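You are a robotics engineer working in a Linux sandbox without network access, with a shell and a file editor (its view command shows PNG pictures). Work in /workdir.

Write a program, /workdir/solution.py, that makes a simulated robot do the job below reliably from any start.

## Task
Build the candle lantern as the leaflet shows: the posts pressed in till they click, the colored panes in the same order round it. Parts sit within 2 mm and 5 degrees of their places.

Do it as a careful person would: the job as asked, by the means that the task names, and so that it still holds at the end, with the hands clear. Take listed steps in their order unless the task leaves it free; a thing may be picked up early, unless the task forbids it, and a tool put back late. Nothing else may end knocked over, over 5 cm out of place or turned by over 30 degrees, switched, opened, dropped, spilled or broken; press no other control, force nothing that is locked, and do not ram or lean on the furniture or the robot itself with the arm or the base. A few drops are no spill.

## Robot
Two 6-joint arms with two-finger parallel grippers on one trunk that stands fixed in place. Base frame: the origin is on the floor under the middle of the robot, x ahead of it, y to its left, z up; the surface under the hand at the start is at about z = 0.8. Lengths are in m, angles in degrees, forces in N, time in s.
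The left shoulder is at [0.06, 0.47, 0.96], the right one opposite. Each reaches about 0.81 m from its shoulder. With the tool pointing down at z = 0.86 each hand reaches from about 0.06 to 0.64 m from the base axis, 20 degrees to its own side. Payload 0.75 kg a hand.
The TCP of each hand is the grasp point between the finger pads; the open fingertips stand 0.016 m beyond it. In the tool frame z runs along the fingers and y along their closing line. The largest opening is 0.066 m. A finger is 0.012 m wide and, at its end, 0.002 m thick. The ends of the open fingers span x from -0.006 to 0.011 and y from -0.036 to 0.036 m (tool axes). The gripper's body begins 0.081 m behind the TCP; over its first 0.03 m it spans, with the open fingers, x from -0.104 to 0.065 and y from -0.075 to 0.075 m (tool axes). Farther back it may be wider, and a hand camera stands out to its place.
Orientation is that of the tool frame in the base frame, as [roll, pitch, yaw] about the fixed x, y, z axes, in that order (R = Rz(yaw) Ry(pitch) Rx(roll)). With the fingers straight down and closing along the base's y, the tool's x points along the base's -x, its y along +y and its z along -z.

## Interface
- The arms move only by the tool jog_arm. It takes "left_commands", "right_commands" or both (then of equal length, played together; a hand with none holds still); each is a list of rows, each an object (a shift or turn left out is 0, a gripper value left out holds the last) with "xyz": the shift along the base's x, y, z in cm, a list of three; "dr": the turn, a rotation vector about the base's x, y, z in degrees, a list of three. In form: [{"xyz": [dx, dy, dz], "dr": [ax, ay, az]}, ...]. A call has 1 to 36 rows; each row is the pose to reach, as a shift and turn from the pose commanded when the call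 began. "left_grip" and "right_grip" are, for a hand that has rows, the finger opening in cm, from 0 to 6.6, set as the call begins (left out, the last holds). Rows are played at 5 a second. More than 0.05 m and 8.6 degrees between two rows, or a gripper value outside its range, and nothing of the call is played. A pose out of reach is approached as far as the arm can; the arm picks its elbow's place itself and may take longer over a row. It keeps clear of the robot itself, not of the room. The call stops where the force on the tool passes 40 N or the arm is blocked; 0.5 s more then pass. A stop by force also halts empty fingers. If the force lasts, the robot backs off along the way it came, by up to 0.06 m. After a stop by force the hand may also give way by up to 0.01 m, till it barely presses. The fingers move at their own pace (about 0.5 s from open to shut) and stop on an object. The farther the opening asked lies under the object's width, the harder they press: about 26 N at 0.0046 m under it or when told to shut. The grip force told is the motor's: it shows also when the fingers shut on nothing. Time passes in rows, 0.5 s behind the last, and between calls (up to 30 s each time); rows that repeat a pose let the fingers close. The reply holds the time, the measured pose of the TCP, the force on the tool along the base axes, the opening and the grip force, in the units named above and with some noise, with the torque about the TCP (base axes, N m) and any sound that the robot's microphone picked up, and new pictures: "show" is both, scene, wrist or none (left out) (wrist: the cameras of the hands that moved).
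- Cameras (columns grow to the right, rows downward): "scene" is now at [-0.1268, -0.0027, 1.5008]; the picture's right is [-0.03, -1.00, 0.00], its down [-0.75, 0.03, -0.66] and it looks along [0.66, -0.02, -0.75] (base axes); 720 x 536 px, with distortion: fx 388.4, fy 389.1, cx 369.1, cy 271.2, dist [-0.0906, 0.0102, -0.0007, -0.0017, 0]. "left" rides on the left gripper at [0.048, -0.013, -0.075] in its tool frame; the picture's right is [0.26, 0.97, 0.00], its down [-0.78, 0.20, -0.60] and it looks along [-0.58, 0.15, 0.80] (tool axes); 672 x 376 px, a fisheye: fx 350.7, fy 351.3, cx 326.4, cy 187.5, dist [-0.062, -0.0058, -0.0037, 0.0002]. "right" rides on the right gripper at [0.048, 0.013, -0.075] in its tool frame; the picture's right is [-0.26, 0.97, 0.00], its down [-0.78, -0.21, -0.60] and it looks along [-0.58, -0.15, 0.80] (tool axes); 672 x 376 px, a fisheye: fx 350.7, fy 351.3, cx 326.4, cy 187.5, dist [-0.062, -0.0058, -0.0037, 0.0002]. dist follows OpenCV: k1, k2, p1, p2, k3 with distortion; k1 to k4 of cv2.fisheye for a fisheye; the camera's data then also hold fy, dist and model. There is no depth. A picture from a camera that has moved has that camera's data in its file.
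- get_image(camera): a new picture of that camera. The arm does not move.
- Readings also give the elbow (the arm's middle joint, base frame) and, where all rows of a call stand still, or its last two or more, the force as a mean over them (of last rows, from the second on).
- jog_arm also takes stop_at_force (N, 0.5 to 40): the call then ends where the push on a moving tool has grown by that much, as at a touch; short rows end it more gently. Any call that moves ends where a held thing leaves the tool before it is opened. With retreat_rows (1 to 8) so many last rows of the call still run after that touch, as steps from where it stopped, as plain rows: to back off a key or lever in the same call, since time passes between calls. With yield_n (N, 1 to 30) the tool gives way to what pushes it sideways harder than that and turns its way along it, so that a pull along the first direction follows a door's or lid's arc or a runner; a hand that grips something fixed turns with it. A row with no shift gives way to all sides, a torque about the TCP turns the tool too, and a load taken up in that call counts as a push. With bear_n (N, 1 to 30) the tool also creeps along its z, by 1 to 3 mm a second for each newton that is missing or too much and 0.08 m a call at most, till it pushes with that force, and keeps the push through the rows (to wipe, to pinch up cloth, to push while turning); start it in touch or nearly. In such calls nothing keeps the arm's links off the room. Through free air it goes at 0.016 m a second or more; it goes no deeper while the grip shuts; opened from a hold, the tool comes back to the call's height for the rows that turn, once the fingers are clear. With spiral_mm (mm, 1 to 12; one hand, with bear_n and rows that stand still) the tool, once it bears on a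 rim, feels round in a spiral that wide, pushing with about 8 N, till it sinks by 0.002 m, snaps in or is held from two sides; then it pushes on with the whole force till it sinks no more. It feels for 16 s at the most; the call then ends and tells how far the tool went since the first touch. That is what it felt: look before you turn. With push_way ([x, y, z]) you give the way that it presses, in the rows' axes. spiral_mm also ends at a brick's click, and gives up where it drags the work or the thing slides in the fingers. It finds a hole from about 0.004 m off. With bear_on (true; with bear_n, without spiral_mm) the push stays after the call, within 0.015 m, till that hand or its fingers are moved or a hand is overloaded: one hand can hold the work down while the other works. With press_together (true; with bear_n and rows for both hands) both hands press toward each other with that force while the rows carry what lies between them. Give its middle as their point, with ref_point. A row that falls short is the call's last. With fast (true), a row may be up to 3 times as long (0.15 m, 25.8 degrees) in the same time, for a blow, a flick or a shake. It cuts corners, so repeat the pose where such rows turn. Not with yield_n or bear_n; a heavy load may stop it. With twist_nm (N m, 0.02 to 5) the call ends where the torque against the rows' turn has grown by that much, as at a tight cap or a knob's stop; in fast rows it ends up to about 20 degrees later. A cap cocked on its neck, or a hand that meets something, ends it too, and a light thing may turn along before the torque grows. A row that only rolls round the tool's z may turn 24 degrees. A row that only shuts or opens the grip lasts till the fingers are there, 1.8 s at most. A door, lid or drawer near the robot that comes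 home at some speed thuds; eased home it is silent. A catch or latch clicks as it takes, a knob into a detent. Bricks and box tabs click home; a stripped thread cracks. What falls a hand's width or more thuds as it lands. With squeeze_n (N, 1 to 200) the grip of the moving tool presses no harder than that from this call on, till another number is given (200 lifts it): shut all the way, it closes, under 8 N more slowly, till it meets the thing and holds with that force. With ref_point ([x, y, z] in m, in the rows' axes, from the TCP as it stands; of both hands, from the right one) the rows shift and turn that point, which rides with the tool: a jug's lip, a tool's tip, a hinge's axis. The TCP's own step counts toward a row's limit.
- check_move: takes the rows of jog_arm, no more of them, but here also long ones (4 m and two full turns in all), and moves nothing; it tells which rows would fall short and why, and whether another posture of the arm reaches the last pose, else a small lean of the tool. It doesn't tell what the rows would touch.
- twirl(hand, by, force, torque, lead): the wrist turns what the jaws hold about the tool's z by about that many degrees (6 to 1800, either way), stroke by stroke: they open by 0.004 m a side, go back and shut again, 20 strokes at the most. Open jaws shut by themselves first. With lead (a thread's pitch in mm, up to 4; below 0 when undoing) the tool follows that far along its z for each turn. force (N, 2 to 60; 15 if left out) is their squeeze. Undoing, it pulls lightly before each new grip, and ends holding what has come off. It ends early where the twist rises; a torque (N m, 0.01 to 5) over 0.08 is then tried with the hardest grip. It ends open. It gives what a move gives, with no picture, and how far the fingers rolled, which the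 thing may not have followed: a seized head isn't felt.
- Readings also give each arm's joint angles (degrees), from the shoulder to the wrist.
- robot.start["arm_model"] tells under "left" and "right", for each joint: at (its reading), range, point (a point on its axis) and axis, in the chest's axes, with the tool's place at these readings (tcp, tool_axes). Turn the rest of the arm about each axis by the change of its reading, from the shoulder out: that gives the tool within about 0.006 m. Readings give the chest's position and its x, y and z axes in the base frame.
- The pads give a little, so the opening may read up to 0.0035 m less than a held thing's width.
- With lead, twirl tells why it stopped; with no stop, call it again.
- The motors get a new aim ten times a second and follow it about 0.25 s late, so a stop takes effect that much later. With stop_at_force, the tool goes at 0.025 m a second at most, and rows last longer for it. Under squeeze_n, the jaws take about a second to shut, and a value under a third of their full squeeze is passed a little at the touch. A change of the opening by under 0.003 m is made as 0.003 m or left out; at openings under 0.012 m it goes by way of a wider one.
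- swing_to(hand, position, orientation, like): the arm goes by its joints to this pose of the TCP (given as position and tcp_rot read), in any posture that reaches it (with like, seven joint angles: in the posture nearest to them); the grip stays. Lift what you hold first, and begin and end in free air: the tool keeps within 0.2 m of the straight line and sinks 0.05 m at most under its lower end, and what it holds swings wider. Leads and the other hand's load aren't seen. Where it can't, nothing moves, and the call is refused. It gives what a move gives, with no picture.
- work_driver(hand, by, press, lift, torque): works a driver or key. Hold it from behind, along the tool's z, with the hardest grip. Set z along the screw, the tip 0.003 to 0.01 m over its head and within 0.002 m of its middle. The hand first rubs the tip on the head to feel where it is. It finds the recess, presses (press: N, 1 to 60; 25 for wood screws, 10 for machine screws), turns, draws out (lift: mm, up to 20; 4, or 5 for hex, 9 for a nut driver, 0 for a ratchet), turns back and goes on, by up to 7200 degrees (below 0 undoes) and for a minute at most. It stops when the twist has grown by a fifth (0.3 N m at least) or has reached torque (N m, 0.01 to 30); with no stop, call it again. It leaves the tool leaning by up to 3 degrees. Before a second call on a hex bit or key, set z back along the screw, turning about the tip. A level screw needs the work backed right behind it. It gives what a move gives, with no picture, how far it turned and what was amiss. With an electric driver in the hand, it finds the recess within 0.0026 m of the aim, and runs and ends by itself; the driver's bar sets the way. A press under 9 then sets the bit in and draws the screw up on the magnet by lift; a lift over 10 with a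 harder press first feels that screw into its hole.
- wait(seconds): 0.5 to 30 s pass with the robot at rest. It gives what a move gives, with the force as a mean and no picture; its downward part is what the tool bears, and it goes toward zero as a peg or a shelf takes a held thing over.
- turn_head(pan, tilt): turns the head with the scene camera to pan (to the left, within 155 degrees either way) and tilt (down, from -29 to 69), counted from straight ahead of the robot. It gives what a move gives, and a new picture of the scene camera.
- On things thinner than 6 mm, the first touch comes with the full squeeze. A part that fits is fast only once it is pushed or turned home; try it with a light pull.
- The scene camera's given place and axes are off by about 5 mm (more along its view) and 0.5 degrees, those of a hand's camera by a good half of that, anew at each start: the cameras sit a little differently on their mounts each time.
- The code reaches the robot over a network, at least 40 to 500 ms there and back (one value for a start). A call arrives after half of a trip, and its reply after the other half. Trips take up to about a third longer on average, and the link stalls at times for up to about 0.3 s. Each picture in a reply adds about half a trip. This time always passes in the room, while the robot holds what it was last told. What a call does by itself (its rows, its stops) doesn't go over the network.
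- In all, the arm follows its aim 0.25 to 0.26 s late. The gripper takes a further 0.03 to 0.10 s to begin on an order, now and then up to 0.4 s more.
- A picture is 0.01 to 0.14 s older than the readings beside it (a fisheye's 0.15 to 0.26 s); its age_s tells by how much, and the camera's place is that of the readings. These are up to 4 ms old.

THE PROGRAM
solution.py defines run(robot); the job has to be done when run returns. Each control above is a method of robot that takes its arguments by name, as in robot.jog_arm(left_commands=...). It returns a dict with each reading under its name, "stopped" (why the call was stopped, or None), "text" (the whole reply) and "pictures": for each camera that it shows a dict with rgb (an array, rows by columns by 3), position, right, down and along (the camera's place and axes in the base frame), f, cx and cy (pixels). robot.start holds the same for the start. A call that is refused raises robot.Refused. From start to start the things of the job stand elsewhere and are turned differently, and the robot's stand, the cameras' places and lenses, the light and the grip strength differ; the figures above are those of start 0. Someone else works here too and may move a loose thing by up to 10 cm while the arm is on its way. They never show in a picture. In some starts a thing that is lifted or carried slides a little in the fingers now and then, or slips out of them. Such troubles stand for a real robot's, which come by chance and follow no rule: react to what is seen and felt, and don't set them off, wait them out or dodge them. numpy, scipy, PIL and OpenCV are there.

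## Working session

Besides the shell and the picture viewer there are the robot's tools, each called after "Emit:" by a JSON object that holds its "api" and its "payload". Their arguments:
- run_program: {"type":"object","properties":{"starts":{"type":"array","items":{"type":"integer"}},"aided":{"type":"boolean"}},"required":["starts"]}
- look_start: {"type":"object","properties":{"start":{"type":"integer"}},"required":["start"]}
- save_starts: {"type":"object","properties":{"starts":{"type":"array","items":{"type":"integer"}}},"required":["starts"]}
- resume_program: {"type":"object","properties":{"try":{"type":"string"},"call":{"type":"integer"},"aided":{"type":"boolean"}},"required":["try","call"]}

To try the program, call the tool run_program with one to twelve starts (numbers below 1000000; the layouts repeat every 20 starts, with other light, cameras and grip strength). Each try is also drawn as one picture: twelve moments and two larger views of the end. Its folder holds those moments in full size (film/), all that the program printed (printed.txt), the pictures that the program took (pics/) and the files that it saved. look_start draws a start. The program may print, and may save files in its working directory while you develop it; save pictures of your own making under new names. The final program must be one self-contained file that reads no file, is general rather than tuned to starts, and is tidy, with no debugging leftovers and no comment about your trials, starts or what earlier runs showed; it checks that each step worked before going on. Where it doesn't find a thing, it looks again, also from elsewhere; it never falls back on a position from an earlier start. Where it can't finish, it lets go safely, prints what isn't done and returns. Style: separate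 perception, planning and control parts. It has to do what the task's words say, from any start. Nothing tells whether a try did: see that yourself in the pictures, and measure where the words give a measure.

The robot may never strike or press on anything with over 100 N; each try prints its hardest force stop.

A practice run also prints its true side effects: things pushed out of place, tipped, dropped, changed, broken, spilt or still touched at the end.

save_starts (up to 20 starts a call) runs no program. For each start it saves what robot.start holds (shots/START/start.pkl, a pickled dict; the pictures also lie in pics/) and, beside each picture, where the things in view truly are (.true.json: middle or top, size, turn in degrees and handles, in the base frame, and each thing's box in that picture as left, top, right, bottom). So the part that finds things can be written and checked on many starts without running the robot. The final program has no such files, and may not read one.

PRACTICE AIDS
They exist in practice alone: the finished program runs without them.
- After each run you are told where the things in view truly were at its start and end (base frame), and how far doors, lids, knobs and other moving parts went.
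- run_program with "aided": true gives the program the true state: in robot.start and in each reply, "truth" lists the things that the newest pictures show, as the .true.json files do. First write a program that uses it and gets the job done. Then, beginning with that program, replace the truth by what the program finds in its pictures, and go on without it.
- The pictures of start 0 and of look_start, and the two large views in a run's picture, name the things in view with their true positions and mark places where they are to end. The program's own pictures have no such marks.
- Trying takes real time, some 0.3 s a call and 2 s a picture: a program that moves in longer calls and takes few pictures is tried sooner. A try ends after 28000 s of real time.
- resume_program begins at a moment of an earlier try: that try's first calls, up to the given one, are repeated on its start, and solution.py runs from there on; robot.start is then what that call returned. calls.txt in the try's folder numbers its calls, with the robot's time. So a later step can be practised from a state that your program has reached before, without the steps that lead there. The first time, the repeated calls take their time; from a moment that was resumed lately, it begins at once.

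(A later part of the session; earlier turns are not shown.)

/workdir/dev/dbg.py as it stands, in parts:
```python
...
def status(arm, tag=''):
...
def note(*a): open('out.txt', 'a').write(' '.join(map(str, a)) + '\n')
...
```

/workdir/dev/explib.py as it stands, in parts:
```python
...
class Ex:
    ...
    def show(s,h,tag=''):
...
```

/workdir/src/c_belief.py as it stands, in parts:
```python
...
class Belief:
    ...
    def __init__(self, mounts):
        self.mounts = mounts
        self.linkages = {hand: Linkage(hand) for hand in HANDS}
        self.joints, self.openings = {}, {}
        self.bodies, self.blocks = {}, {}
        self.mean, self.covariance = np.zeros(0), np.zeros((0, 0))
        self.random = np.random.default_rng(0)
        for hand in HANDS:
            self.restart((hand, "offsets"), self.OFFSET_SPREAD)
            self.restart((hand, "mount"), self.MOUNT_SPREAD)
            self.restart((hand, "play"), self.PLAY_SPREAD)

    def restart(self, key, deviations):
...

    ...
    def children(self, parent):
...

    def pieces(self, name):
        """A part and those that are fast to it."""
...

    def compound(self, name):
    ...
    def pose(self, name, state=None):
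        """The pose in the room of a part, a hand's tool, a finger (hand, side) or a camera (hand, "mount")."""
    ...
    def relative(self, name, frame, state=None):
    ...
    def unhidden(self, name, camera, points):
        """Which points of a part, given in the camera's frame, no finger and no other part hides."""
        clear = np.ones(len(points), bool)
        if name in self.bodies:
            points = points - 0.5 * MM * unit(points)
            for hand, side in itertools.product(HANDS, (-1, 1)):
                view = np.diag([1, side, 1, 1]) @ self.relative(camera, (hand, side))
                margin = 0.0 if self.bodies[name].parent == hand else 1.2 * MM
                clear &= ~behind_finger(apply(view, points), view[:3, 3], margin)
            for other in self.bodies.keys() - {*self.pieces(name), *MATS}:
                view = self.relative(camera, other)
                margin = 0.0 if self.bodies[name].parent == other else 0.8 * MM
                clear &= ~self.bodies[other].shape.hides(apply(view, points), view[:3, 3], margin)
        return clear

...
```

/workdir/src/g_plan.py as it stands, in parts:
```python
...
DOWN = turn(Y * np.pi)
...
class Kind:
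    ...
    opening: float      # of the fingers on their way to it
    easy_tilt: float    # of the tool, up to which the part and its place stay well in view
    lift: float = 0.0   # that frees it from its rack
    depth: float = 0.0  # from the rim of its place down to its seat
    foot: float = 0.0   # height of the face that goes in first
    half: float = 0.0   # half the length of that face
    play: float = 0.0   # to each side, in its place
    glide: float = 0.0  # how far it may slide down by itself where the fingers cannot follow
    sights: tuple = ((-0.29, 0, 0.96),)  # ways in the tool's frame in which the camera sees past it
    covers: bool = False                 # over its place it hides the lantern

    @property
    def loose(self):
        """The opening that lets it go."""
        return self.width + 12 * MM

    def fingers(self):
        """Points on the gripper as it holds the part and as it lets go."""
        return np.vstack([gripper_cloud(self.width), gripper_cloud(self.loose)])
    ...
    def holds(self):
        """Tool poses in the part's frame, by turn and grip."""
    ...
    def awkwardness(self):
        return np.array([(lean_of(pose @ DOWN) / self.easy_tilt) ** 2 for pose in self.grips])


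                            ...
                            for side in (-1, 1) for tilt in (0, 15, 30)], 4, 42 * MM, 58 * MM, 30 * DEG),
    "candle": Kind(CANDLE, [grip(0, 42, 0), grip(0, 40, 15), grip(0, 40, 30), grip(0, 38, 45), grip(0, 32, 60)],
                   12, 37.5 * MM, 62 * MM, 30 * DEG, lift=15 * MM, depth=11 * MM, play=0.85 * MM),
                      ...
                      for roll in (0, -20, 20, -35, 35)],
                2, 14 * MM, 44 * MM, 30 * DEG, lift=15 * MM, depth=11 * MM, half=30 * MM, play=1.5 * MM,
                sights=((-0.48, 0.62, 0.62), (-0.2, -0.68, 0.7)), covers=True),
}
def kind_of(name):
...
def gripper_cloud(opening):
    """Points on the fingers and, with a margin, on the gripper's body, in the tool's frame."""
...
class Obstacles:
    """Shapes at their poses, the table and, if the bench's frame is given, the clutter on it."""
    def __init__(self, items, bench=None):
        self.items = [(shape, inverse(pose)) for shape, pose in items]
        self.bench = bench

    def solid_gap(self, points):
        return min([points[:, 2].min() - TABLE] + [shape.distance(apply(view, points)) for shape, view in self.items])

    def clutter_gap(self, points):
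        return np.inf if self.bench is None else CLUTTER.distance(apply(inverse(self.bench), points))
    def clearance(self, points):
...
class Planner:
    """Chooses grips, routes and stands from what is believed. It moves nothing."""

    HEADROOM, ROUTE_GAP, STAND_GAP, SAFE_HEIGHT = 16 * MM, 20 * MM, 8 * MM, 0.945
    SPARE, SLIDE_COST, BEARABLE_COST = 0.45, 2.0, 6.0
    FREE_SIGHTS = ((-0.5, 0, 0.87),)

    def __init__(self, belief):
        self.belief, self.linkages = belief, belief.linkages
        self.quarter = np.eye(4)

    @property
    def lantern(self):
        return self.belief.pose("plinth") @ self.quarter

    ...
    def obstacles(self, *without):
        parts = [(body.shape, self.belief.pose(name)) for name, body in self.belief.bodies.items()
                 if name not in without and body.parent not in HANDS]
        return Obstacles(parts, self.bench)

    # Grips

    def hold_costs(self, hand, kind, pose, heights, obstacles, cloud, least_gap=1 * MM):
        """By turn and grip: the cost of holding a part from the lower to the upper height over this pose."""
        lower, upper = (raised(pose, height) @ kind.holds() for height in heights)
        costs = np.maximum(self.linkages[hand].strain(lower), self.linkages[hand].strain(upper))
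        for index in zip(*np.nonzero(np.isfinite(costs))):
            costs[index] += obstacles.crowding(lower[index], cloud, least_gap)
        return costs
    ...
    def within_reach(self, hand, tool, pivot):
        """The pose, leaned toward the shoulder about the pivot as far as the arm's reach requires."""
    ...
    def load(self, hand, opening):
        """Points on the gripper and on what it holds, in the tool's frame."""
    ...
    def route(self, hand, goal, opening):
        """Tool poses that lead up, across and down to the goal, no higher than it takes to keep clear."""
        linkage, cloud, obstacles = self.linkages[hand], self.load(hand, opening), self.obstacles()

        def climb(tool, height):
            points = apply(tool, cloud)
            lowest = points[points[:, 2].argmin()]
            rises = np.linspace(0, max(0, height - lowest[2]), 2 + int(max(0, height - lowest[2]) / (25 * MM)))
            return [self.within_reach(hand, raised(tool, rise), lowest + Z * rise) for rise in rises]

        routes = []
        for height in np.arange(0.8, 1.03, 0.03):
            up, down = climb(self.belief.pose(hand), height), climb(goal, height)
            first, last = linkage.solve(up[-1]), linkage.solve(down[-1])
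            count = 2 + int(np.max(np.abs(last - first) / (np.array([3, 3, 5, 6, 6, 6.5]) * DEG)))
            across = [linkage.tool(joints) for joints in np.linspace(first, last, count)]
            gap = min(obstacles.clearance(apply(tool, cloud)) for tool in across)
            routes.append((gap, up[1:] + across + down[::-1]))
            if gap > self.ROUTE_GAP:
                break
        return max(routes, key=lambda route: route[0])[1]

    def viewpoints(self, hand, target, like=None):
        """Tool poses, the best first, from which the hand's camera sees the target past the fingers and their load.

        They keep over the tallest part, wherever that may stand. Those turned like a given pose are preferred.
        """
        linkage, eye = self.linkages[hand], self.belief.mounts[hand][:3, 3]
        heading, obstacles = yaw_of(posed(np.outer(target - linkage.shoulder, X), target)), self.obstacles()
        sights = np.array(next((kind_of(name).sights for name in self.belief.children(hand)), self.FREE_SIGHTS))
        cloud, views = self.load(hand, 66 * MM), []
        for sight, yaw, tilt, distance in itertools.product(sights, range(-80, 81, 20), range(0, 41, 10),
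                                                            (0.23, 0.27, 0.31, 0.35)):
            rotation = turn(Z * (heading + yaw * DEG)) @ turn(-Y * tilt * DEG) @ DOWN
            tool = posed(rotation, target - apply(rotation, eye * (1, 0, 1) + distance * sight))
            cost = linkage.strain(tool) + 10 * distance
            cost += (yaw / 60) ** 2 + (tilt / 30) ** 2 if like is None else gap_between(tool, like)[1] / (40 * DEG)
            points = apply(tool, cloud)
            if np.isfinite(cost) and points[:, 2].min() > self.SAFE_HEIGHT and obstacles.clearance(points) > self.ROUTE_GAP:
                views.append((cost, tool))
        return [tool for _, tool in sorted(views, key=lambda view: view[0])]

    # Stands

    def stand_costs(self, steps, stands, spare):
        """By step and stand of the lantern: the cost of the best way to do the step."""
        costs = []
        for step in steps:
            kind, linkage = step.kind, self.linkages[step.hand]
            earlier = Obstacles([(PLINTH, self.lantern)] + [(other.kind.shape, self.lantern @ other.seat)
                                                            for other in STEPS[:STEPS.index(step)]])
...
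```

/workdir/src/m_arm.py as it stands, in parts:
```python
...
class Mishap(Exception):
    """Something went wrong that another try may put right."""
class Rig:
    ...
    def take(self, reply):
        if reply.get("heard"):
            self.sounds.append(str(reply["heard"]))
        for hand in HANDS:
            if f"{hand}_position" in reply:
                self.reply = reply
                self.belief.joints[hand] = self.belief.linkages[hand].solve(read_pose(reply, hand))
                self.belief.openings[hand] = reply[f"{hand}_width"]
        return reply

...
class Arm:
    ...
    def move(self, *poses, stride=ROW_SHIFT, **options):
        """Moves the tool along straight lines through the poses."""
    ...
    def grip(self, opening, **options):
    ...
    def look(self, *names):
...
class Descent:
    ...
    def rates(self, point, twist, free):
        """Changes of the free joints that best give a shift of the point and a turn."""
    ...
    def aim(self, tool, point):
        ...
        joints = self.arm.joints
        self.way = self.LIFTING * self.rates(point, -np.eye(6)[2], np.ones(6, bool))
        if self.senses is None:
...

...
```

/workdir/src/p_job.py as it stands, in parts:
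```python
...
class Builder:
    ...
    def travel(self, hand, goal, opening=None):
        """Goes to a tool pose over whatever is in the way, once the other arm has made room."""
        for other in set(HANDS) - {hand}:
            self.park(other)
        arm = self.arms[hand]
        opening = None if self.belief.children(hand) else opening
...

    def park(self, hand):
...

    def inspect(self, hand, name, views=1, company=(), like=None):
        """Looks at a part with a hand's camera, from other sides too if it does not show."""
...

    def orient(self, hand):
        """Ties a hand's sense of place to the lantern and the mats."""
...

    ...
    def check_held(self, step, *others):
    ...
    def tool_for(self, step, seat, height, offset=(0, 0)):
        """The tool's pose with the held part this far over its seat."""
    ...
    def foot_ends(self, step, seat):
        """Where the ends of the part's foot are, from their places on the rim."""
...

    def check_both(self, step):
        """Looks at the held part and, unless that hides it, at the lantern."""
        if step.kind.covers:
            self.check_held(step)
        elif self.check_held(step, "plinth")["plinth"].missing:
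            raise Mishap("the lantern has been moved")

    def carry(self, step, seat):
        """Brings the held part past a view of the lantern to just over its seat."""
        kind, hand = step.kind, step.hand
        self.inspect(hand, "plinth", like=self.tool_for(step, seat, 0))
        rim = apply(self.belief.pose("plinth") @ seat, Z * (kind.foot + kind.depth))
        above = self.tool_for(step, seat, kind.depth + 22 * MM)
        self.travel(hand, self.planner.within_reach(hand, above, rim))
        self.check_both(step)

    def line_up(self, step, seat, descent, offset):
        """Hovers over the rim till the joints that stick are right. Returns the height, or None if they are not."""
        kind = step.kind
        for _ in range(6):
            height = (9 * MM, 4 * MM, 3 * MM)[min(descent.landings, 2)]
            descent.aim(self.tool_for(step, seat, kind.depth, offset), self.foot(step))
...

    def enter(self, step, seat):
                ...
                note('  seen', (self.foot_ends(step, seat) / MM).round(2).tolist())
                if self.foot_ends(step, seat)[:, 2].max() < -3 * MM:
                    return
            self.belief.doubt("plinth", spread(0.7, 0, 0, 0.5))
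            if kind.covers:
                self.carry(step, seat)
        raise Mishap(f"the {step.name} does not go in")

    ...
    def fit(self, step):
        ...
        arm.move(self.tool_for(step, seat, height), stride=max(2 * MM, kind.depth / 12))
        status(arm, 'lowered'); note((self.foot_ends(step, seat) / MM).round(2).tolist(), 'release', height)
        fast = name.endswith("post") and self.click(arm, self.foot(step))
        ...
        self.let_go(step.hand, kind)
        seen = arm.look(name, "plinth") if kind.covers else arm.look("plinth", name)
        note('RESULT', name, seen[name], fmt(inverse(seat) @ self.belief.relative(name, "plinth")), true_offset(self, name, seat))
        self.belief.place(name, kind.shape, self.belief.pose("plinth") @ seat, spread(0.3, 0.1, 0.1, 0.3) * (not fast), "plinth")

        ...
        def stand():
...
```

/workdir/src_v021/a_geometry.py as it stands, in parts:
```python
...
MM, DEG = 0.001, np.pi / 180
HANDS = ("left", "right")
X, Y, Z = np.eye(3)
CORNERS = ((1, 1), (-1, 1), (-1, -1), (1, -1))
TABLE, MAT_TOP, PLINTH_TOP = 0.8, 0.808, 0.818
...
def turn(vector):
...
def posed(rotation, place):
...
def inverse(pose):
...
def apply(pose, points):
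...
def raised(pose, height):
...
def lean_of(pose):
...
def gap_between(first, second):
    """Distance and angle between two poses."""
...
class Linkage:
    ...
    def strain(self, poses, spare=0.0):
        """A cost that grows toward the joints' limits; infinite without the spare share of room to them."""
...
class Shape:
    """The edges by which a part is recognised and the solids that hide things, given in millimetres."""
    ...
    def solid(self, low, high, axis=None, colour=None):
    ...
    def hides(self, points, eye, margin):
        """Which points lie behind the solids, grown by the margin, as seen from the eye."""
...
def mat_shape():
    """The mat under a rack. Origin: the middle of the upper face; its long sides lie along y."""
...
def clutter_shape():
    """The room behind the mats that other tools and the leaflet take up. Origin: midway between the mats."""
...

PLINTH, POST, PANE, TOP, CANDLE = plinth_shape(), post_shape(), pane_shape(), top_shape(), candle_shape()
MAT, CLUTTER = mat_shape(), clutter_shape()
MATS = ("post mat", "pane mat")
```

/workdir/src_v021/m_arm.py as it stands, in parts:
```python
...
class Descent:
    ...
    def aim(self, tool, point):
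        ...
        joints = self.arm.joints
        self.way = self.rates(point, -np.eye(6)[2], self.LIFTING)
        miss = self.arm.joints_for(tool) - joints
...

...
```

```bash
cd /workdir && cat src/d_survey.py; for f in dev/dbg.py dev/truth.py dev/y2.py dev/lib.py dev/mock.py dev/p3.py dev/sm.py dev/mk.sh; do echo "#### $f"; cat $f; done
```

```text
class Survey:
    """Finds parts in a picture of the head's camera by their colours and silhouettes."""

    # Logarithms, counted from the mat's colour: red and blue over green, their spreads, and the range of green.
    COLOURS = {"mat": (0.0, 0.0, 0.025, 0.025, -0.45, 0.08), "table": (0.26, -0.24, 0.035, 0.04, -0.45, 0.3),
               "walnut": (0.4, -0.28, 0.045, 0.07, -1.0, -0.35), "white": (0.11, -0.06, 0.05, 0.07, -0.15, 0.55),
               "gold": (0.26, -0.76, 0.09, 0.18, -1.1, -0.2), "pink": (0.31, -0.02, 0.05, 0.05, -0.7, 0.1),
               "blue": (-0.09, 0.22, 0.05, 0.06, -0.6, 0.15), "green": (-0.05, -0.21, 0.05, 0.055, -0.7, 0.1),
               "yellow": (0.21, -0.47, 0.045, 0.08, -0.25, 0.35), "other": (0.1, 0.0, 0.25, 0.25, -2.0, 0.6)}
    FEATURES = np.array([[1, 0, 0], [-1, -1, 1], [0, 1, 0]])
    TILE, MARGIN = 0.06, 300

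    def __init__(self, picture, earlier=None):
        """Whatever an earlier survey has left unexplained is taken for clutter."""
        self.picture, self.view = picture, inverse(picture.pose)
        self.maps = self.colour_maps()
        self.covered = 1 - self.maps["mat"] - self.maps["table"]
        self.mats = []
        self.mats = self.find_mats()
        self.covered = np.zeros_like(self.covered)
        if earlier and gap_between(picture.pose, earlier.picture.pose)[1] < 0.2 * DEG:
            for colour, clutter in earlier.maps.items():
                self.maps[colour] *= 1 - cv2.dilate(clutter, np.ones((2, 2)))

    def pixels(self, points):
        return self.picture.project(apply(self.view, points)) + self.MARGIN

    def colour_maps(self):
        """For each colour, how surely each pixel has it. The mats serve as the white balance."""
        ground = np.mgrid[0.28:0.62:0.01, -0.5:0.5:0.01, TABLE:1].reshape(3, -1).T
        logs = np.log(self.picture.sample(self.pixels(ground) - self.MARGIN).clip(0) + 8)
        red, blue, bright = (logs @ self.FEATURES).T
        wood = red - blue > np.median(red - blue)
        mat = np.median(logs[(red < np.median(red[wood]) - 0.15) & (bright > np.median(bright[wood]) - 0.5)], axis=0)
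        logs, odds = np.log(self.picture.rgb + 8), {}
        for colour, (red, blue, red_spread, blue_spread, darkest, brightest) in self.COLOURS.items():
            light = np.clip(logs[..., 1:2] - mat[1], darkest, brightest)
            misses = (logs - np.minimum(mat + light + (red, 0, blue), np.log(255 + 8))) @ self.FEATURES
            squares = np.sum((misses / (red_spread, blue_spread, 0.06)) ** 2, axis=2)
            odds[colour] = (1 + squares / 8) ** -5.5 / (red_spread * blue_spread * (brightest - darkest))
        total = sum(odds.values())
        return {colour: np.pad(np.float32(value / total), self.MARGIN) for colour, value in odds.items()}

    def resting(self, place, attitude):
        """The pose of a part that rests at this place, on a mat or on the bare table."""
        on_mat = any(within(mat, MAT_HALF, place) for mat in self.mats)
        return shift(*place[:2], MAT_TOP if on_mat else TABLE) @ attitude

    def silhouette(self, patches, pose):
        """The corner in the picture and, by colour, the masks of convex patches (corners, colours) at this pose."""
        corners, colours = apply(pose, patches[0]), patches[1]
        outlines, names = self.pixels(corners), sorted(set(colours))
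        corner = outlines.min((0, 1)).astype(int) - 4
        canvas = np.zeros((outlines.max((0, 1)).astype(int) + 6 - corner)[::-1], np.uint8)
        for k in np.argsort(-np.linalg.norm(apply(self.view, corners.mean(1)), axis=1)):
            hull = cv2.convexHull(np.int32((outlines[k] - corner) * 16))
            cv2.fillConvexPoly(canvas, hull, 1 + names.index(colours[k]), shift=4)
        return corner, {name: np.float32(canvas == 1 + k) for k, name in enumerate(names) if np.any(canvas == 1 + k)}

    def match(self, patches, place, attitude, reach):
        """Score, place and attitude of the best match within so many pixels of a place."""
        pose = self.resting(place, attitude)
        (left, top), masks = self.silhouette(patches, pose)
        outside, scores = 1 - sum(masks.values()), 0
        window = np.s_[top - reach:top + outside.shape[0] + reach, left - reach:left + outside.shape[1] + reach]
        for colour, mask in masks.items():
            seen = self.maps[colour][window]
            own = cv2.matchTemplate(np.maximum(seen, 0.3 * self.covered[window]), mask, cv2.TM_CCORR)
            spill = cv2.matchTemplate(seen, cv2.dilate(mask, np.ones((7, 7))) * outside, cv2.TM_CCORR)
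            scores += np.sqrt(mask.sum()) * own / (mask.sum() + spill)
        _, score, _, best = cv2.minMaxLoc(scores / sum(np.sqrt(mask.sum()) for mask in masks.values()))
        here, *aside = self.pixels(pose[:3, 3] + MM * np.array([0 * X, X, Y]))
        return score, place + MM * np.r_[np.linalg.solve((aside - here).T, np.array(best) - reach), 0], attitude

    def search(self, patches, attitudes, zone):
        """Score and pose of the best match in a zone (frame, half sides)."""
        frame, half = zone[0], np.array(zone[1])
        tile = min(self.TILE, 2 * half.min())
        reach, matches = int(tile / (3.2 * MM)), []

        def ranked(candidates):
            return sorted((match for match in candidates if within(frame, half + 0.02, match[1])), key=lambda match: -match[0])

        rows = [(np.arange(count) - (count - 1) / 2) * tile for count in np.ceil(2 * half / tile)]
        for place in apply(frame, list(itertools.product(*rows, [0]))):
            if self.picture.shows(self.pixels(place) - self.MARGIN) and self.match(patches, place, attitudes[0], reach)[0] > 0.15:
                matches += ranked(self.match(patches, place, attitude, reach) for attitude in attitudes)[:1]
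        for step in np.array([8, 4, 2, 1] * (len(attitudes) > 1)) * DEG:
            matches = [best for _, place, attitude in ranked(matches)[:4] for best in
                       ranked(self.match(patches, place, turn(Z * step * sense) @ attitude, 3) for sense in (0, -1, 1))[:1]]
        score, place, attitude = ranked(matches)[0] if matches else (0, frame[:3, 3], attitudes[0])
        return score, self.resting(place, attitude)

    def explain(self, patches, pose):
        """Takes a part that is found out of the colour maps."""
        (left, top), masks = self.silhouette(patches, pose)
        mask = cv2.dilate(sum(masks.values()), np.ones((3, 3)))
        window = np.s_[top:top + mask.shape[0], left:left + mask.shape[1]]
        self.covered[window] = np.maximum(self.covered[window], mask)
        for colour in {*masks, "gold"}:
            self.maps[colour][window] *= 1 - mask

    @staticmethod
    def patches(parts):
        solids = [(apply(pose, np.resize(solid.corners(), (24, 3))), solid.colour or name.split()[0])
                  for name, shape, pose in parts for solid in shape.solids]
        return np.array([corners for corners, _ in solids]), [colour for _, colour in solids]

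    def find_mats(self):
        """The mat of the posts and that of the panes, if both are seen."""
        attitudes = [level(0, 0, MAT_TOP - TABLE, yaw * DEG) for yaw in (0, -12, 12, -24, 24)]
        found = [self.search(self.patches([("mat", MAT, shift())]), attitudes, (shift(0.45, y, TABLE), (0.2, 0.2)))
                 for y in (0.3, -0.25)]
        return [pose for score, pose in found] if min(score for score, _ in found) > 0.35 else []

    def whereabouts(self, kind):
        """How a kind of part may rest, the usual way first: the least score, the attitudes and the zone."""
        def turned(attitude, full, step=15):
            return [turn(Z * yaw * DEG) @ attitude for yaw in range(0, full, step)]

        posts, panes = self.mats
        lying = turn(Y * 90 * DEG)
        bench = between(posts, panes, 0.5) @ shift(x=0.01), (0.19, gap_between(posts, panes)[0] / 2 + 0.26)
        return {
            "plinth": [(0.4, turned(shift(z=18 * MM), 360), bench)],
            "top": [(0.4, turned(shift(), 180), bench)],
            "candle": [(0.52, [shift()] * 2, bench), (0.35, turned(shift(-24 * MM, 0, 20 * MM) @ lying, 360, 30), bench)],
            "post": [(0.33, [level(0, 0, 12 * MM, yaw_of(posts))], (posts @ shift(x=0.055), (0.005, 0.12))),
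                     (0.4, turned(shift(-50 * MM, 0, 8 * MM) @ lying, 180), bench)],
            "pane": [(0.33, [level(0, 0, 0, yaw_of(panes) + 90 * DEG)], (panes @ shift(y=-0.065), (0.09, 0.015))),
                     (0.4, turned(shift(-49 * MM, 0, 1.5 * MM) @ lying @ turn(Z * 90 * DEG), 180), bench)],
        }[kind]

    def find(self, name, shape, fixed=()):
        """The pose of a part, with others (name, shape, pose) fixed to it, or None."""
        patches = self.patches([(name, shape, shift()), *fixed])
        for least, attitudes, zone in self.whereabouts(name.split()[-1]):
            score, pose = self.search(patches, attitudes, zone)
            self.score = score
            if score > least:
                self.explain(patches, pose)
                return pose
        return None
#### dev/dbg.py


# ---- development helpers
import pickle, time
np.set_printoptions(linewidth=200, suppress=True, precision=2)
class Logged:
    def __init__(s, robot):
        s.r, s.start, s.Refused, s.log = robot, robot.start, robot.Refused, [('start', {}, robot.start)]
    def __getattr__(s, name):
        def f(**kw):
            out = getattr(s.r, name)(**kw)
            s.log.append((name, kw, out))
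            return out
        return f
    def save(s):
        slim = [(n, k, {a: b for a, b in r.items() if a != 'pictures'}) for n, k, r in s.log]
        pickle.dump(slim, open('log.pkl', 'wb'))
def truth_of(reply, name, near=None):
    ts = [t for t in reply.get('truth', []) if name in t['name']]
    if near is not None: ts.sort(key=lambda t: np.linalg.norm(np.array(t['centre'][:2]) - near[:2]))
    return [(t['centre'], t['yaw'], t['tilt']) for t in ts[:1]]
def fmt(T):
    s = step_of(T); return '%s mm %s deg' % ((s[:3] / MM).round(2), (s[3:] / DEG).round(1))
def overlay(belief, hand, picture, names, tag):
    im = cv2.resize((255 * (picture.rgb[:, :, ::-1] / 255.) ** .7).astype(np.uint8), None, fx=2, fy=2, interpolation=cv2.INTER_CUBIC)
    for k, n in enumerate(names):
        T = belief.relative(n, (hand, 'mount')); P, D = belief.visible_edges(picture, (hand, 'mount'), n, belief.compound(n), T)
        for u in picture.project(apply(T, P)):
            cv2.circle(im, tuple(np.round(((u + .5) * 2 - .5) * 16).astype(int).tolist()), 14, [(0, 255, 0), (255, 255, 0), (255, 0, 255), (0, 255, 255)][k % 4], -1, cv2.LINE_AA, 4)
    cv2.imwrite('ov_%s.jpg' % tag, im[::-1, ::-1])
def dbg_look(self, *names):
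    pic = self.rig.picture(self.hand); n = len(self.rig.robot.log) - 1
    before = pickle.dumps((self.belief.mean, self.belief.covariance, self.belief.blocks, {k: (b.pose, b.parent, b.slack, b.fast) for k, b in self.belief.bodies.items()}, self.belief.joints, self.belief.openings, self.belief.mounts))
    open('bel_%03d.pkl' % n, 'wb').write(pickle.dumps((self.hand, names, before)))
    seen = self.belief.observe(self.hand, pic, names)
    overlay(self.belief, self.hand, pic, names, '%03d_%s' % (n, self.hand))
    note('  look', n, self.hand, ' '.join('%s:%d/%.2f' % (k, v.points, v.match) for k, v in seen.items()))
    return seen
Arm.look = dbg_look
def status(arm, tag=''):
    r = arm.rig.reply; h = arm.hand
    note(tag, '#%d t%.0f' % (len(arm.rig.robot.log) - 1, r['time_s']), 'F', r[h + '_contact_force'], 'w', r[h + '_width'], r['stopped'] or '', *[(k, r[k]) for k in r if not k.startswith(('left_', 'right_', 'chest', 'head', 'time', 'text', 'truth', 'pict', 'stopp')) and 'allow' not in k])
def run(robot):
    robot = Logged(robot)
    try: experiment(robot)
    finally: robot.save()
import builtins
def note(*a): open('out.txt', 'a').write(' '.join(map(str, a)) + '\n')
def print(*a): note('PRINT', *a); builtins.print(*a)
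def true_offset(builder, name, seat):
    r = builder.rig.robot.log[-1][2]; tr = r.get('truth') or []
    pl = [true_pose(t)[1] for t in tr if t['name'] == 'lantern plinth']
    P = builder.belief.pose('plinth') @ seat
    ts = [t for t in tr if t['name'] in TRUE_KINDS and name.endswith(true_pose(t)[0])]
    if not ts: return 'no truth'
    t = min(ts, key=lambda t: np.linalg.norm(true_pose(t)[1][:3, 3] - P[:3, 3]))
    return 'true', t['centre'], t['yaw'], t['tilt'], ('rel', (apply(inverse(pl[0]), true_pose(t)[1][:3, 3]) / MM).round(1).tolist()) if pl else ''
#### dev/truth.py

# ---- development helpers: seeding from the truth
TRUE_KINDS = {'lantern plinth': ('plinth', 9), 'votive candle': ('candle', -24), 'lantern top': ('top', -28.5), 'grooved post': ('post', -50.5)}
TRUE_KINDS.update({c + ' pane': (c + ' pane', -49) for c in ('pink', 'blue', 'green', 'yellow')})
def true_pose(t):
    name, dz = TRUE_KINDS[t['name']]
    R = turn(Z * t['yaw'] * DEG)
    return name, posed(R, np.array(t['centre']) + Z * dz * MM)
def seed(belief, planner, truth):
    posts = sorted([t for t in truth if t['name'] == 'grooved post'], key=lambda t: t['centre'][1])
    for t in truth:
        if t['name'] in TRUE_KINDS:
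            name, pose = true_pose(t)
            if name == 'post': name = ('first', 'second', 'third', 'fourth')[posts.index(t)] + ' post'
            belief.place(name, kind_of(name).shape, pose, spread(4, .5 if name == 'plinth' else 1, .2 if name == 'plinth' else 1, 2))
    posts = [belief.pose(n) for n in belief.bodies if n.endswith('post')]; panes = [belief.pose(n) for n in belief.bodies if n.endswith('pane')]
    mats = [level(*np.mean(posts, 0)[:2, 3], MAT_TOP, wrap(yaw_of(posts[0]), np.pi / 2)) @ shift(x=-.055), level(*np.mean(panes, 0)[:2, 3], MAT_TOP, wrap(yaw_of(panes[0]), np.pi / 2)) @ shift(y=.065)]
    for n, T in zip(MATS, mats): belief.place(n, MAT, T, spread(3, .5, .2, 1))
    planner.boards = mats
#### dev/y2.py
def experiment(robot):
    b = Builder(robot)
    try: b.build()
    except Exception:
        import traceback; print(traceback.format_exc())
    print('END', b.rig.reply['time_s'], 'left', [s.name for s in b.steps])
#### dev/lib.py
import glob,pickle,json,sys,time
from scipy.optimize import least_squares
exec(''.join(open(f).read() for f in sorted(glob.glob('/workdir/src/[a-y]_*.py'))))
np.set_printoptions(linewidth=200,suppress=True,precision=2)
def rtool(r,h): return posed(Rotation.from_euler('xyz',r[h+'_tcp_rot'],degrees=True).as_matrix(),r[h+'_position'])
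def drawpts(pic,sets,scale=2,gamma=0.7):
    im=cv2.resize((255*(np.clip(pic.rgb[:,:,::-1],0,255)/255.)**gamma).astype(np.uint8),None,fx=scale,fy=scale,interpolation=cv2.INTER_CUBIC)
    for uv,col in sets:
        for u in np.asarray(uv).reshape(-1,2):
            if np.all(np.abs(u)<5000): cv2.circle(im,tuple(np.round(((u+0.5)*scale-0.5)*16).astype(int)),14,col,-1,cv2.LINE_AA,4)
    return im
def sheet(path,ims,cols):
    H=max(i.shape[0] for i in ims);W=max(i.shape[1] for i in ims);M=np.zeros((-(-len(ims)//cols)*H,cols*W,3),np.uint8)
    for k,im in enumerate(ims): r,c=divmod(k,cols); M[r*H:r*H+im.shape[0],c*W:c*W+im.shape[1]]=im
    cv2.imwrite(path,M)
def label(im,t,y=14): cv2.putText(im,t,(4,y),0,0.5,(0,0,255),1); return im
def commands(L,h):
    """per call: (index, list of commanded joints per row, reply)"""
    K=Linkage(h); aim=rtool(L[0][2],h); out=[]
    for i,(n,k,r) in enumerate(L):
        if n=='swing_to' and k['hand']==h: aim=posed(Rotation.from_euler('xyz',k['orientation'],degrees=True).as_matrix(),k['position']); out.append((i,np.array([K.solve(aim)]),r)) if 'like' in k else 0
        if h+'_commands' in k:
            P=[posed(turn(np.array(c['dr'])*DEG)@aim,aim[:3,3]+np.array(c['xyz'])/100) for c in k[h+'_commands']]; aim=P[-1]
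            if r['stopped']: aim=rtool(r,h)
            out.append((i,np.array([K.solve(p) for p in P]),r))
    return out
class _R: pass
def armof(h):
    a=Arm.__new__(Arm); a.linkage=Linkage(h); return a
SHAPES=lambda n: MAT if n in MATS else kind_of(n).shape
def loadpic(path):
    d=json.load(open(path[:-4]+'.json')); d['rgb']=cv2.imread(path)[:,:,::-1]; return d
def lookdata(run,n):
    """belief before look n, the picture, hand, names"""
    hand,names,before=pickle.load(open(f'{run}/bel_{n:03d}.pkl','rb')); mean,cov,blocks,bodies,joints,openings,mounts=pickle.loads(before)
    B=Belief(mounts); B.mean,B.covariance,B.blocks,B.joints,B.openings=mean,cov,blocks,joints,openings
    for k,b in bodies.items(): B.bodies[k]=Body(SHAPES(k),*b)
    L=pickle.load(open(run+'/log.pkl','rb')); k=sum(1 for x in L[:n+1] if x[0]=='get_image' and x[1]['camera']==hand)
    return B,Picture(loadpic(sorted(glob.glob(f'{run}/pics/*_{hand}.png'))[k])),hand,names
def zoom(pic,sets,centre,half,size=600,flip=True):
    s=size/(2*half); x,y=centre
    M=np.array([[s,0,-(x-half)*s+(s-1)/2*0],[0,s,-(y-half)*s]]); im=cv2.warpAffine((255*(pic.rgb[:,:,::-1]/255.)**.7).astype(np.uint8),M,(size,size),flags=cv2.INTER_CUBIC)
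    for uv,col in sets:
        for u in np.asarray(uv).reshape(-1,2):
            if np.all(np.abs(u)<3000): cv2.circle(im,tuple(np.round((M@[*u,1])*16).astype(int).tolist()),18,col,-1,cv2.LINE_AA,4)
    return im[::-1,::-1].copy() if flip else im
#### dev/mock.py
import sys,os,pickle,json
os.makedirs('/workdir/tmp/mock',exist_ok=True); os.chdir('/workdir/tmp/mock')
exec(open('/workdir/solution.py').read())
class Mock:
    class Refused(Exception): pass
    def __init__(s,n):
        s.start=pickle.load(open(f'/workdir/shots/{n}/start.pkl','rb')); s.start['truth']=json.load(open(f'/workdir/shots/{n}/pics/000_scene.true.json'))['things']
        s.aim={h:read_pose(s.start,h) for h in HANDS}; s.w={h:.066 for h in HANDS}; s.t=0; s.q={h:Linkage(h).solve(s.aim[h]) for h in HANDS}; s.pics=0
    def reply(s):
        r={'time_s':s.t,'stopped':None,'heard':'snap','truth':[]}
        for h in HANDS:
            T=Linkage(h).tool(s.q[h]); r[h+'_position']=T[:3,3]; r[h+'_tcp_rot']=Rotation.from_matrix(T[:3,:3]).as_euler('xyz',degrees=True); r[h+'_width']=max(s.w[h],.036 if s.w[h]==0 else 0); r[h+'_contact_force']=[0,0,0]
        return r
    def settle(s,h):
        a=Arm.__new__(Arm); a.linkage=Linkage(h); c=a.linkage.solve(s.aim[h]); c=2*c-a.resting(c)
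        if np.any(c<Linkage.LOW-3*DEG) or np.any(c>Linkage.HIGH+3*DEG): print('LIMIT',h,c/DEG)
        s.q[h]=s.q[h]+.05*(c-s.q[h]); s.q[h]=np.clip(s.q[h],c-Arm.BAND,c+Arm.BAND)
    def swing_to(s,hand,position,orientation):
        s.aim[hand]=posed(Rotation.from_euler('xyz',orientation,degrees=True).as_matrix(),position); s.settle(hand); s.t+=1; return s.reply()
    def turn_head(s,pan,tilt): return {**s.reply(),'pictures':s.start['pictures']}
    def jog_arm(s,**k):
        for h in HANDS:
            if h+'_commands' in k:
                a=s.aim[h]; assert 1<=len(k[h+'_commands'])<=36
                for c in k[h+'_commands']:
                    n=posed(turn(np.array(c['dr'])*DEG)@a,a[:3,3]+np.array(c['xyz'])/100); d,g=gap_between(s.aim[h],n); assert d<.05 and g<8.6*DEG; s.aim[h]=n; s.settle(h); s.t+=.2
                if h+'_grip' in k: s.w[h]=k[h+'_grip']/100
        s.t+=.7; return s.reply()
def look(self,*names): self.rig.robot.r.t+=1; self.rig.robot.r.pics+=1; return {n:Sighting(100,1) for n in names}
Arm.look=look; Builder.feels_held=lambda s,step: True
for n in map(int,sys.argv[1:]):
    if os.path.exists('out.txt'): os.remove('out.txt')
    m=Mock(n); t0=time.process_time(); run(m); o=open('out.txt').read(); builtins.print(n,'cpu %.0f'%(time.process_time()-t0),'pics',m.pics,'limits',o.count('LIMIT'),o[o.find('Traceback'):] if 'Traceback' in o else o.splitlines()[-1])
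#### dev/p3.py
__name__='x'
exec(open('/workdir/dev/p1.py').read())
def desc(T): return '(%.3f %.3f %.0f)'%(*T[:2,3],yaw_of(T)/DEG)
for n in map(int,sys.argv[1:]):
    B,P,tr=setup(n); t0=time.process_time(); o=[]; o.append(str(n))
    for k,step in enumerate(STEPS):
        stage=[s for s in STEPS[k:] if s.hand==step.hand]
        goal=P.better_stand(stage)
        if goal is not None:
            o.append('[')
            for i in range(5):
                d=step_of(inverse(P.lantern)@goal)
                if np.linalg.norm(d[:3])<.006 and abs(d[5])<3*DEG: break
                st=P.choose_stroke(goal,step.hand)
                if st is None: print('      NO STROKE'); break
                hand,name,hold,stands=st
                o.append(' '.join(map(str,(hand[0]+name[:2]+'%.0f'%(lean_of(hold@DOWN)/DEG),len(stands),'gap %.0f'%(P.stand_gaps(stands).min()/MM),(P.stand_gaps(stands)/MM).round() if P.stand_gaps(stands).min()<0 else '')))+']')
                B.place('plinth',PLINTH,stands[-1]@inverse(P.quarter),spread(1,1,1,1))
        hold=P.choose_hold(step)
        if hold is None: o.append(step.name+':NOHOLD(%s)'%np.isfinite(P.pick_costs(step)).sum()); B.place(step.name,step.kind.shape,P.lantern@step.seat,spread(1,1,1,1),'plinth'); continue
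        K=B.linkages[step.hand]; B.joints[step.hand]=K.solve(B.pose(step.name)@hold); q0=B.joints[step.hand]
        B.place(step.name,step.kind.shape,B.pose(step.name),spread(1,1,1,1),step.hand)
        seat=P.choose_seat(step)
        if seat is None: o.append(step.name+':NOSEAT'); seat=P.quarter@step.seat
        else: o.append('%s:%.0f'%(step.name[:2],lean_of(hold@DOWN)/DEG))
        rh=P.release_height(step.kind,B.pose('plinth')@seat@hold); o[-1]+='^%.0f'%(rh/MM) if rh else ''
        B.place(step.name,step.kind.shape,B.pose('plinth')@seat,spread(1,1,1,1),'plinth')
    print('  ',' '.join(o),'t %.1f'%(time.process_time()-t0),flush=True)
#### dev/sm.py
import sys,re,glob
for d in sys.argv[1:]:
  for run in sorted(glob.glob(f'/workdir/runs/{d}*')):
    L=open(run+'/out.txt').read().splitlines(); o=[]; h=s=0; low={}
    for l in L+['=====  ']:
        if l.startswith('====='):
            if h: o[-1]+=f' h{h}s{s}'
            o.append('\n  '+l[6:9] if 0 else '| '+l[6:9]); h=s=0
        elif l.startswith('hold'): o[-1]+=':'+l.split()[-1]
        elif l.startswith('  hover'): h+=1
        elif l.startswith('  SINK'): s+=1
        elif l.startswith('stroke'): o[-1]+=' [%s%s]'%(l.split()[1][0],l.split()[2][:2])
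        elif l.startswith('  press'): p=l.split()[1]
        elif l.startswith('RESULT') and 'post' in l: o[-1]+=' p'+p
        elif l.startswith(('PRINT','NO CLICK','STOPPED')): o[-1]+=' <'+re.sub(r'PRINT (While fitting the [a-z ]+:)?','',l)[:70]+'>'
    print(run.split('/')[-1],' '.join(o[:-1]))
#### dev/mk.sh
#!/bin/bash
cd /workdir; cat src/[a-y]_*.py dev/truth.py dev/dbg.py "$@" > solution.py; python3 -m py_compile solution.py && echo built
```

```bash
cd /workdir && cp -r src src_v022
python3 - <<'EOF'
import re
def sub(path, old, new, count=1):
    s=open(path).read(); assert s.count(old)>=1,(path,old); open(path,'w').write(s.replace(old,new,count))
g='src/a_geometry.py'
sub(g,'''HANDS = ("left", "right")
''','''HANDS = ("left", "right")
OTHER = dict(zip(HANDS, HANDS[::-1]))
''')
sub(g,'''PLINTH, POST, PANE, TOP, CANDLE =''','''def gripper_shape(margin):
    """The gripper's body and the wrist behind it, in the tool's frame."""
    shape = Shape()
    for low, high in (((-104, -75, -140), (65, 75, -81)), ((-60, -60, -260), (60, 60, -140))):
        shape.solid(np.array(low) - margin, np.array(high) + margin)
    return shape


PLINTH, POST, PANE, TOP, CANDLE =''')
sub(g,'''MAT, CLUTTER = mat_shape(), clutter_shape()
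''','''MAT, CLUTTER, GRIPPER, GRIPPER_ROOM = mat_shape(), clutter_shape(), gripper_shape(0), gripper_shape(25)
''')
c='src/c_belief.py'
sub(c,'''        self.joints, self.openings = {}, {}
''','''        self.joints, self.openings, self.newly_read = {}, {}, True
''')
sub(c,'''        self.restart((hand, "play"), self.PLAY_SPREAD)
        if self.openings[hand] > 40 * MM:''','''        for each in HANDS * self.newly_read:
            self.restart((each, "play"), self.PLAY_SPREAD)
        self.newly_read = False
        if self.openings[hand] > 40 * MM:''')
sub(c,'''            for other in self.bodies.keys() - {*self.pieces(name), *MATS}:''','''            view = self.relative(camera, OTHER[camera[0]])
            clear &= ~GRIPPER.hides(apply(view, points), view[:3, 3], 0)
            for other in self.bodies.keys() - {*self.pieces(name), *MATS}:''')
sub(c,'''margin = 0.0 if self.bodies[name].parent == hand else 1.2 * MM''','''margin = 0.0 if self.bodies[name].parent == hand == camera[0] else 1.2 * MM''')
sub(c,'''no finger and no other part hides''','''neither a hand nor another part hides''')
m='src/m_arm.py'
sub(m,'''                self.reply = reply
''','''                self.reply, self.belief.newly_read = reply, True
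''')
sub(m,'''self.way = self.LIFTING * self.rates(point, -np.eye(6)[2], np.ones(6, bool))''','''self.way = self.rates(point, -np.eye(6)[2], self.LIFTING)''')
p='src/g_plan.py'
sub(p,'''    sights: tuple = ((-0.29, 0, 0.96),)  # ways in the tool's frame in which the camera sees past it
    covers: bool = False                 # over its place it hides the lantern
''','''    covers: bool = False  # it hides the lantern from the camera of the hand that holds it
''')
sub(p,''' play=1.5 * MM,
                sights=((-0.48, 0.62, 0.62), (-0.2, -0.68, 0.7)), covers=True),''',''' play=1.5 * MM, covers=True),''')
sub(p,'''[grip(0, 42, 0), grip(0, 40, 15), grip(0, 40, 30), grip(0, 38, 45), grip(0, 32, 60)],''','''[grip(0, 42, 0), grip(0, 42, 7), grip(0, 50, 0), grip(0, 50, 7), grip(0, 40, 15), grip(0, 40, 30),
                            grip(0, 38, 45), grip(0, 32, 60)],''')
sub(p,'''    FREE_SIGHTS = ((-0.5, 0, 0.87),)
''','''    SIGHT = np.array([-0.5, 0, 0.87])
''')
sub(p,'''        return Obstacles(parts, self.bench)
''','''        return Obstacles(parts, self.bench)

    def traffic(self, hand):
        """The obstacles to a hand, with the room that the other one needs to set down what it holds."""
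        obstacles, other = self.obstacles(), OTHER[hand]
        for name, drop in itertools.product(self.belief.children(other), (0, 0.06, 0.12)):
            obstacles.add(GRIPPER_ROOM, raised(self.belief.pose(other), -drop))
            obstacles.add(kind_of(name).shape, raised(self.belief.pose(name), -drop))
        return obstacles
''')
sub(p,'''        self.bench = bench

''','''        self.bench = bench

    def add(self, shape, pose):
        self.items.append((shape, inverse(pose)))

''')
sub(p,'''self.load(hand, opening), self.obstacles()
''','''self.load(hand, opening), self.traffic(hand)
''')
s=open(p).read()
a=s.index('    def viewpoints('); b=s.index('    # Stands')
s=s[:a]+'''    def viewpoints(self, hand, target):
        """Tool poses, the best first, from which the hand's camera sees the target between the open fingers.

        They keep over the tallest part, wherever that may stand. Beside a working hand, those across its view are best.
        """
        linkage, eye, other = self.linkages[hand], self.belief.mounts[hand][:3, 3], OTHER[hand]
        heading, obstacles = np.arctan2(*(target - linkage.shoulder)[1::-1]), self.traffic(hand)
        cloud, views = gripper_cloud(66 * MM), []
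        for yaw, tilt, distance in itertools.product(range(-80, 81, 20), range(0, 51, 10), (0.23, 0.27, 0.31, 0.35, 0.4)):
            rotation = turn(Z * (heading + yaw * DEG)) @ turn(-Y * tilt * DEG) @ DOWN
            tool = posed(rotation, target - apply(rotation, eye * (1, 0, 1) + distance * self.SIGHT))
            cost = linkage.strain(tool) + 10 * distance + (yaw / 60) ** 2
            if self.belief.children(other):
                cost += ((tilt - 30) / 30) ** 2 + 2 * (tool[:3, 1] @ self.belief.pose(other)[:3, 1]) ** 2
            else:
                cost += (tilt / 30) ** 2
            points = apply(tool, cloud)
            if np.isfinite(cost) and points[:, 2].min() > self.SAFE_HEIGHT and obstacles.clearance(points) > self.ROUTE_GAP:
                views.append((cost, tool))
        return [tool for _, tool in sorted(views, key=lambda view: view[0])]

'''+s[b:]
open(p,'w').write(s)
j='src/p_job.py'
sub(j,'''once the other arm has made room."""
        for other in set(HANDS) - {hand}:
            self.park(other)
''','''once the other hand, if idle, has made room."""
        if not self.belief.children(OTHER[hand]):
            self.park(OTHER[hand])
''')
s=open(j).read()
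a=s.index('    def inspect('); b=s.index('    def orient(')
s=s[:a]+'''    def inspect(self, hand, name, views=1, company=(), target=None):
        """Looks at a part with a free hand's camera, from other sides too if it does not show."""
        if target is None:
            target = apply(self.belief.pose(name), self.belief.compound(name).cloud().mean(0))
        tried = []
        for tool in self.planner.viewpoints(hand, target):
            if len(tried) < 4 and all(gap_between(tool, other)[1] > 35 * DEG for other in tried):
                tried.append(tool)
                self.travel(hand, tool, 66 * MM)
                note('view', hand, 'cam', (self.belief.pose((hand, 'mount'))[:3, 3] - target).round(3), 'tilt %.0f' % (lean_of(tool @ DOWN) / DEG))
                views -= bool(self.arms[hand].look(name, *company)[name])
                if views == 0:
                    return
        raise Mishap(f"the {name} is not where it was")

'''+s[b:]
a=s.index('    def check_both('); b=s.index('    def line_up(')
s=s[:a]+'''    def check_both(self, step):
        """Looks at the lantern and the held part, from the side and from the hand that holds it."""
        side = self.arms[OTHER[step.hand]].look("plinth", step.name)
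        if side["plinth"].missing:
            raise Mishap("the lantern has been moved")
        self.check_held(step, *["plinth"] * (not step.kind.covers))

    def carry(self, step, seat):
        """Brings the held part to just over its seat, and the other hand's camera to where it sees both."""
        kind, hand = step.kind, step.hand
        rim = apply(self.belief.pose("plinth") @ seat, Z * (kind.foot + kind.depth))

        def over(height):
            return self.planner.within_reach(hand, self.tool_for(step, seat, kind.depth + height), rim + Z * height)

        self.travel(hand, over(max(22 * MM, Planner.SAFE_HEIGHT - rim[2])))
        self.inspect(OTHER[hand], "plinth", company=[step.name], target=rim + Z * 20 * MM)
        self.arms[hand].move(over(18 * MM))
        self.check_both(step)

'''+s[b:]
s=s.replace('''            if kind.covers:
                self.carry(step, seat)
''','')
s=s.replace('''                if self.foot_ends(step, seat)[:, 2].max() < -3 * MM:
                    return
''','''                ends = self.foot_ends(step, seat)
                if ends[:, 2].max() < -3 * MM and np.abs(ends[:, :2]).max() < kind.play + 1.5 * MM:
                    return
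''')
s=s.replace('''        status(arm, 'lowered'); note(''','''        self.check_both(step)
        status(arm, 'lowered'); note(''')
s=s.replace('''        seen = arm.look(name, "plinth") if kind.covers else arm.look("plinth", name)
''','''        seen = self.arms[OTHER[step.hand]].look("plinth", name)
''')
open(j,'w').write(s)
EOF
sed -i 's/bodies.items()}, self.belief.joints/bodies.items()}, self.belief.joints/' dev/dbg.py; dev/mk.sh dev/y2.py; python3 dev/mock.py 35; grep -E "^(=====|view|hold|PRINT)" tmp/mock/out.txt
```

```text
built
END 823.5000000000333 left []
35 cpu 25 pics 175 limits 0 PRINT END 823.5000000000333 left []
===== candle
view left cam [-0.1   0.09  0.23] tilt 0
view left cam [-0.02  0.13  0.23] tilt 0
view left cam [-0.14  0.02  0.23] tilt 0
view left cam [-0.09  0.1   0.23] tilt 0
hold candle [-2.6 -1.5 50. ] mm [  -0.   -0. -150.] deg tilt 0
view right cam [-0.29 -0.07  0.17] tilt 30
===== first post
hold first post [ 3.  0. 62.] mm [ 0. -0.  0.] deg tilt 0
view right cam [ 0.04 -0.3   0.17] tilt 30
===== second post
hold second post [ 3.  0. 62.] mm [ 0. -0.  0.] deg tilt 0
view right cam [-0.3  -0.06  0.17] tilt 30
===== third post
hold third post [ 3.  0. 62.] mm [ 0. -0.  0.] deg tilt 0
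view right cam [ 0.05 -0.3   0.18] tilt 30
===== fourth post
hold fourth post [ 2.93  0.   45.62] mm [  0. -12.   0.] deg tilt 12
view right cam [-0.2  -0.23  0.17] tilt 30
===== pink pane
view right cam [-0.09 -0.12  0.18] tilt 10
view right cam [-0.2  -0.05  0.17] tilt 20
view left cam [-0.08  0.08  0.2 ] tilt 0
hold pink pane [-25.81   0.    88.05] mm [  0. -43.   0.] deg tilt 43
view left cam [-0.1   0.23  0.09] tilt 40
===== blue pane
hold blue pane [25.81 -0.   88.05] mm [ 66.   -0.  167.5] deg tilt 43
view left cam [-0.23  0.02  0.04] tilt 50
===== green pane
hold green pane [-12.1    0.    86.78] mm [  0. -15.   0.] deg tilt 15
view left cam [-0.25 -0.02  0.09] tilt 40
===== yellow pane
hold yellow pane [12.1  -0.   86.78] mm [ 23.5  -0.  178.5] deg tilt 15
view left cam [-0.07  0.22  0.04] tilt 50
===== top
hold top [ 2.9   0.27 52.73] mm [-19.9 -14.8   2.6] deg tilt 25
view left cam [-0.3   0.05  0.05] tilt 50
PRINT END 823.5000000000333 left []
```

```bash
cd /workdir && cat > dev/ed.py <<'EOF'
def sub(path, old, new, count=1):
    path='/workdir/src/'+{'a':'a_geometry','b':'b_picture','c':'c_belief','d':'d_survey','g':'g_plan','m':'m_arm','p':'p_job'}[path]+'.py'
    s=open(path).read(); assert s.count(old)>=1,(path,old); open(path,'w').write(s.replace(old,new,count))
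def cut(path, start, end, new):
    path='/workdir/src/'+{'a':'a_geometry','b':'b_picture','c':'c_belief','d':'d_survey','g':'g_plan','m':'m_arm','p':'p_job'}[path]+'.py'
    s=open(path).read(); a=s.index(start); b=s.index(end,a) if end else len(s); open(path,'w').write(s[:a]+new+s[b:])
EOF
python3 - <<'EOF'
exec(open('/workdir/dev/ed.py').read())
sub('g','''        return np.array([(lean_of(pose @ DOWN) / self.easy_tilt) ** 2 for pose in self.grips])''','''        """By grip: a cost for leaning, and for holding higher up than the first grip does."""
        return np.array([(lean_of(pose @ DOWN) / self.easy_tilt) ** 2 + max(0, (pose - self.grips[0])[2, 3]) / (5 * MM)
                         for pose in self.grips])''')
sub('g','((tilt - 30) / 30) ** 2 + 2 *','((tilt - 25) / 15) ** 2 + 1.5 *')
EOF
dev/mk.sh dev/y2.py; python3 dev/mock.py 35 30; grep -E "^(=====|view|hold|PRINT)" tmp/mock/out.txt
```

```text
built
END 822.1000000000329 left []
35 cpu 24 pics 175 limits 0 PRINT END 822.1000000000329 left []
END 901.500000000041 left []
30 cpu 22 pics 197 limits 0 PRINT END 901.500000000041 left []
===== candle
view left cam [-0.1   0.09  0.23] tilt 0
view left cam [-0.03  0.2   0.24] tilt 10
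view left cam [-0.14 -0.    0.23] tilt 0
view left cam [-0.13  0.11  0.21] tilt 10
view left cam [-0.11  0.08  0.24] tilt 0
hold candle [ 2.58  1.49 42.37] mm [ 1.8 -6.8 30. ] deg tilt 7
view right cam [-0.2  -0.23  0.18] tilt 30
===== first post
hold first post [ 2.93  0.   45.62] mm [  0. -12.   0.] deg tilt 12
view right cam [-0.3  -0.07  0.17] tilt 30
===== second post
hold second post [ 2.93  0.   45.62] mm [  0. -12.   0.] deg tilt 12
view right cam [-0.12 -0.28  0.18] tilt 30
===== third post
hold third post [ 2.93  0.   45.62] mm [  0. -12.   0.] deg tilt 12
view right cam [-0.11 -0.28  0.17] tilt 30
===== fourth post
view left cam [-0.12  0.09  0.18] tilt 10
view left cam [-0.12  0.09  0.18] tilt 10
hold fourth post [ 3.  0. 62.] mm [ 0. -0.  0.] deg tilt 0
view right cam [-0.26 -0.16  0.17] tilt 30
===== pink pane
view right cam [-0.14 -0.15  0.17] tilt 20
view right cam [-0.01 -0.24  0.2 ] tilt 20
view left cam [-0.11  0.1   0.18] tilt 10
hold pink pane [-17.54   0.    89.72] mm [  0. -35.   0.] deg tilt 35
view left cam [-0.27  0.04  0.16] tilt 30
===== blue pane
hold blue pane [-25.81   0.    88.05] mm [  0. -43.   0.] deg tilt 43
view left cam [-0.04  0.27  0.16] tilt 30
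===== green pane
hold green pane [-12.28   0.    88.27] mm [  0. -25.   0.] deg tilt 25
view left cam [-0.12  0.28  0.18] tilt 30
===== yellow pane
view right cam [-0.11 -0.1   0.18] tilt 10
hold yellow pane [-12.28   0.    88.27] mm [  0. -25.   0.] deg tilt 25
view left cam [-0.01  0.27  0.15] tilt 30
===== top
hold top [ 2.9   0.27 52.73] mm [-19.9 -14.8   2.6] deg tilt 25
view left cam [-0.19  0.19  0.23] tilt 20
PRINT END 901.500000000041 left []
```

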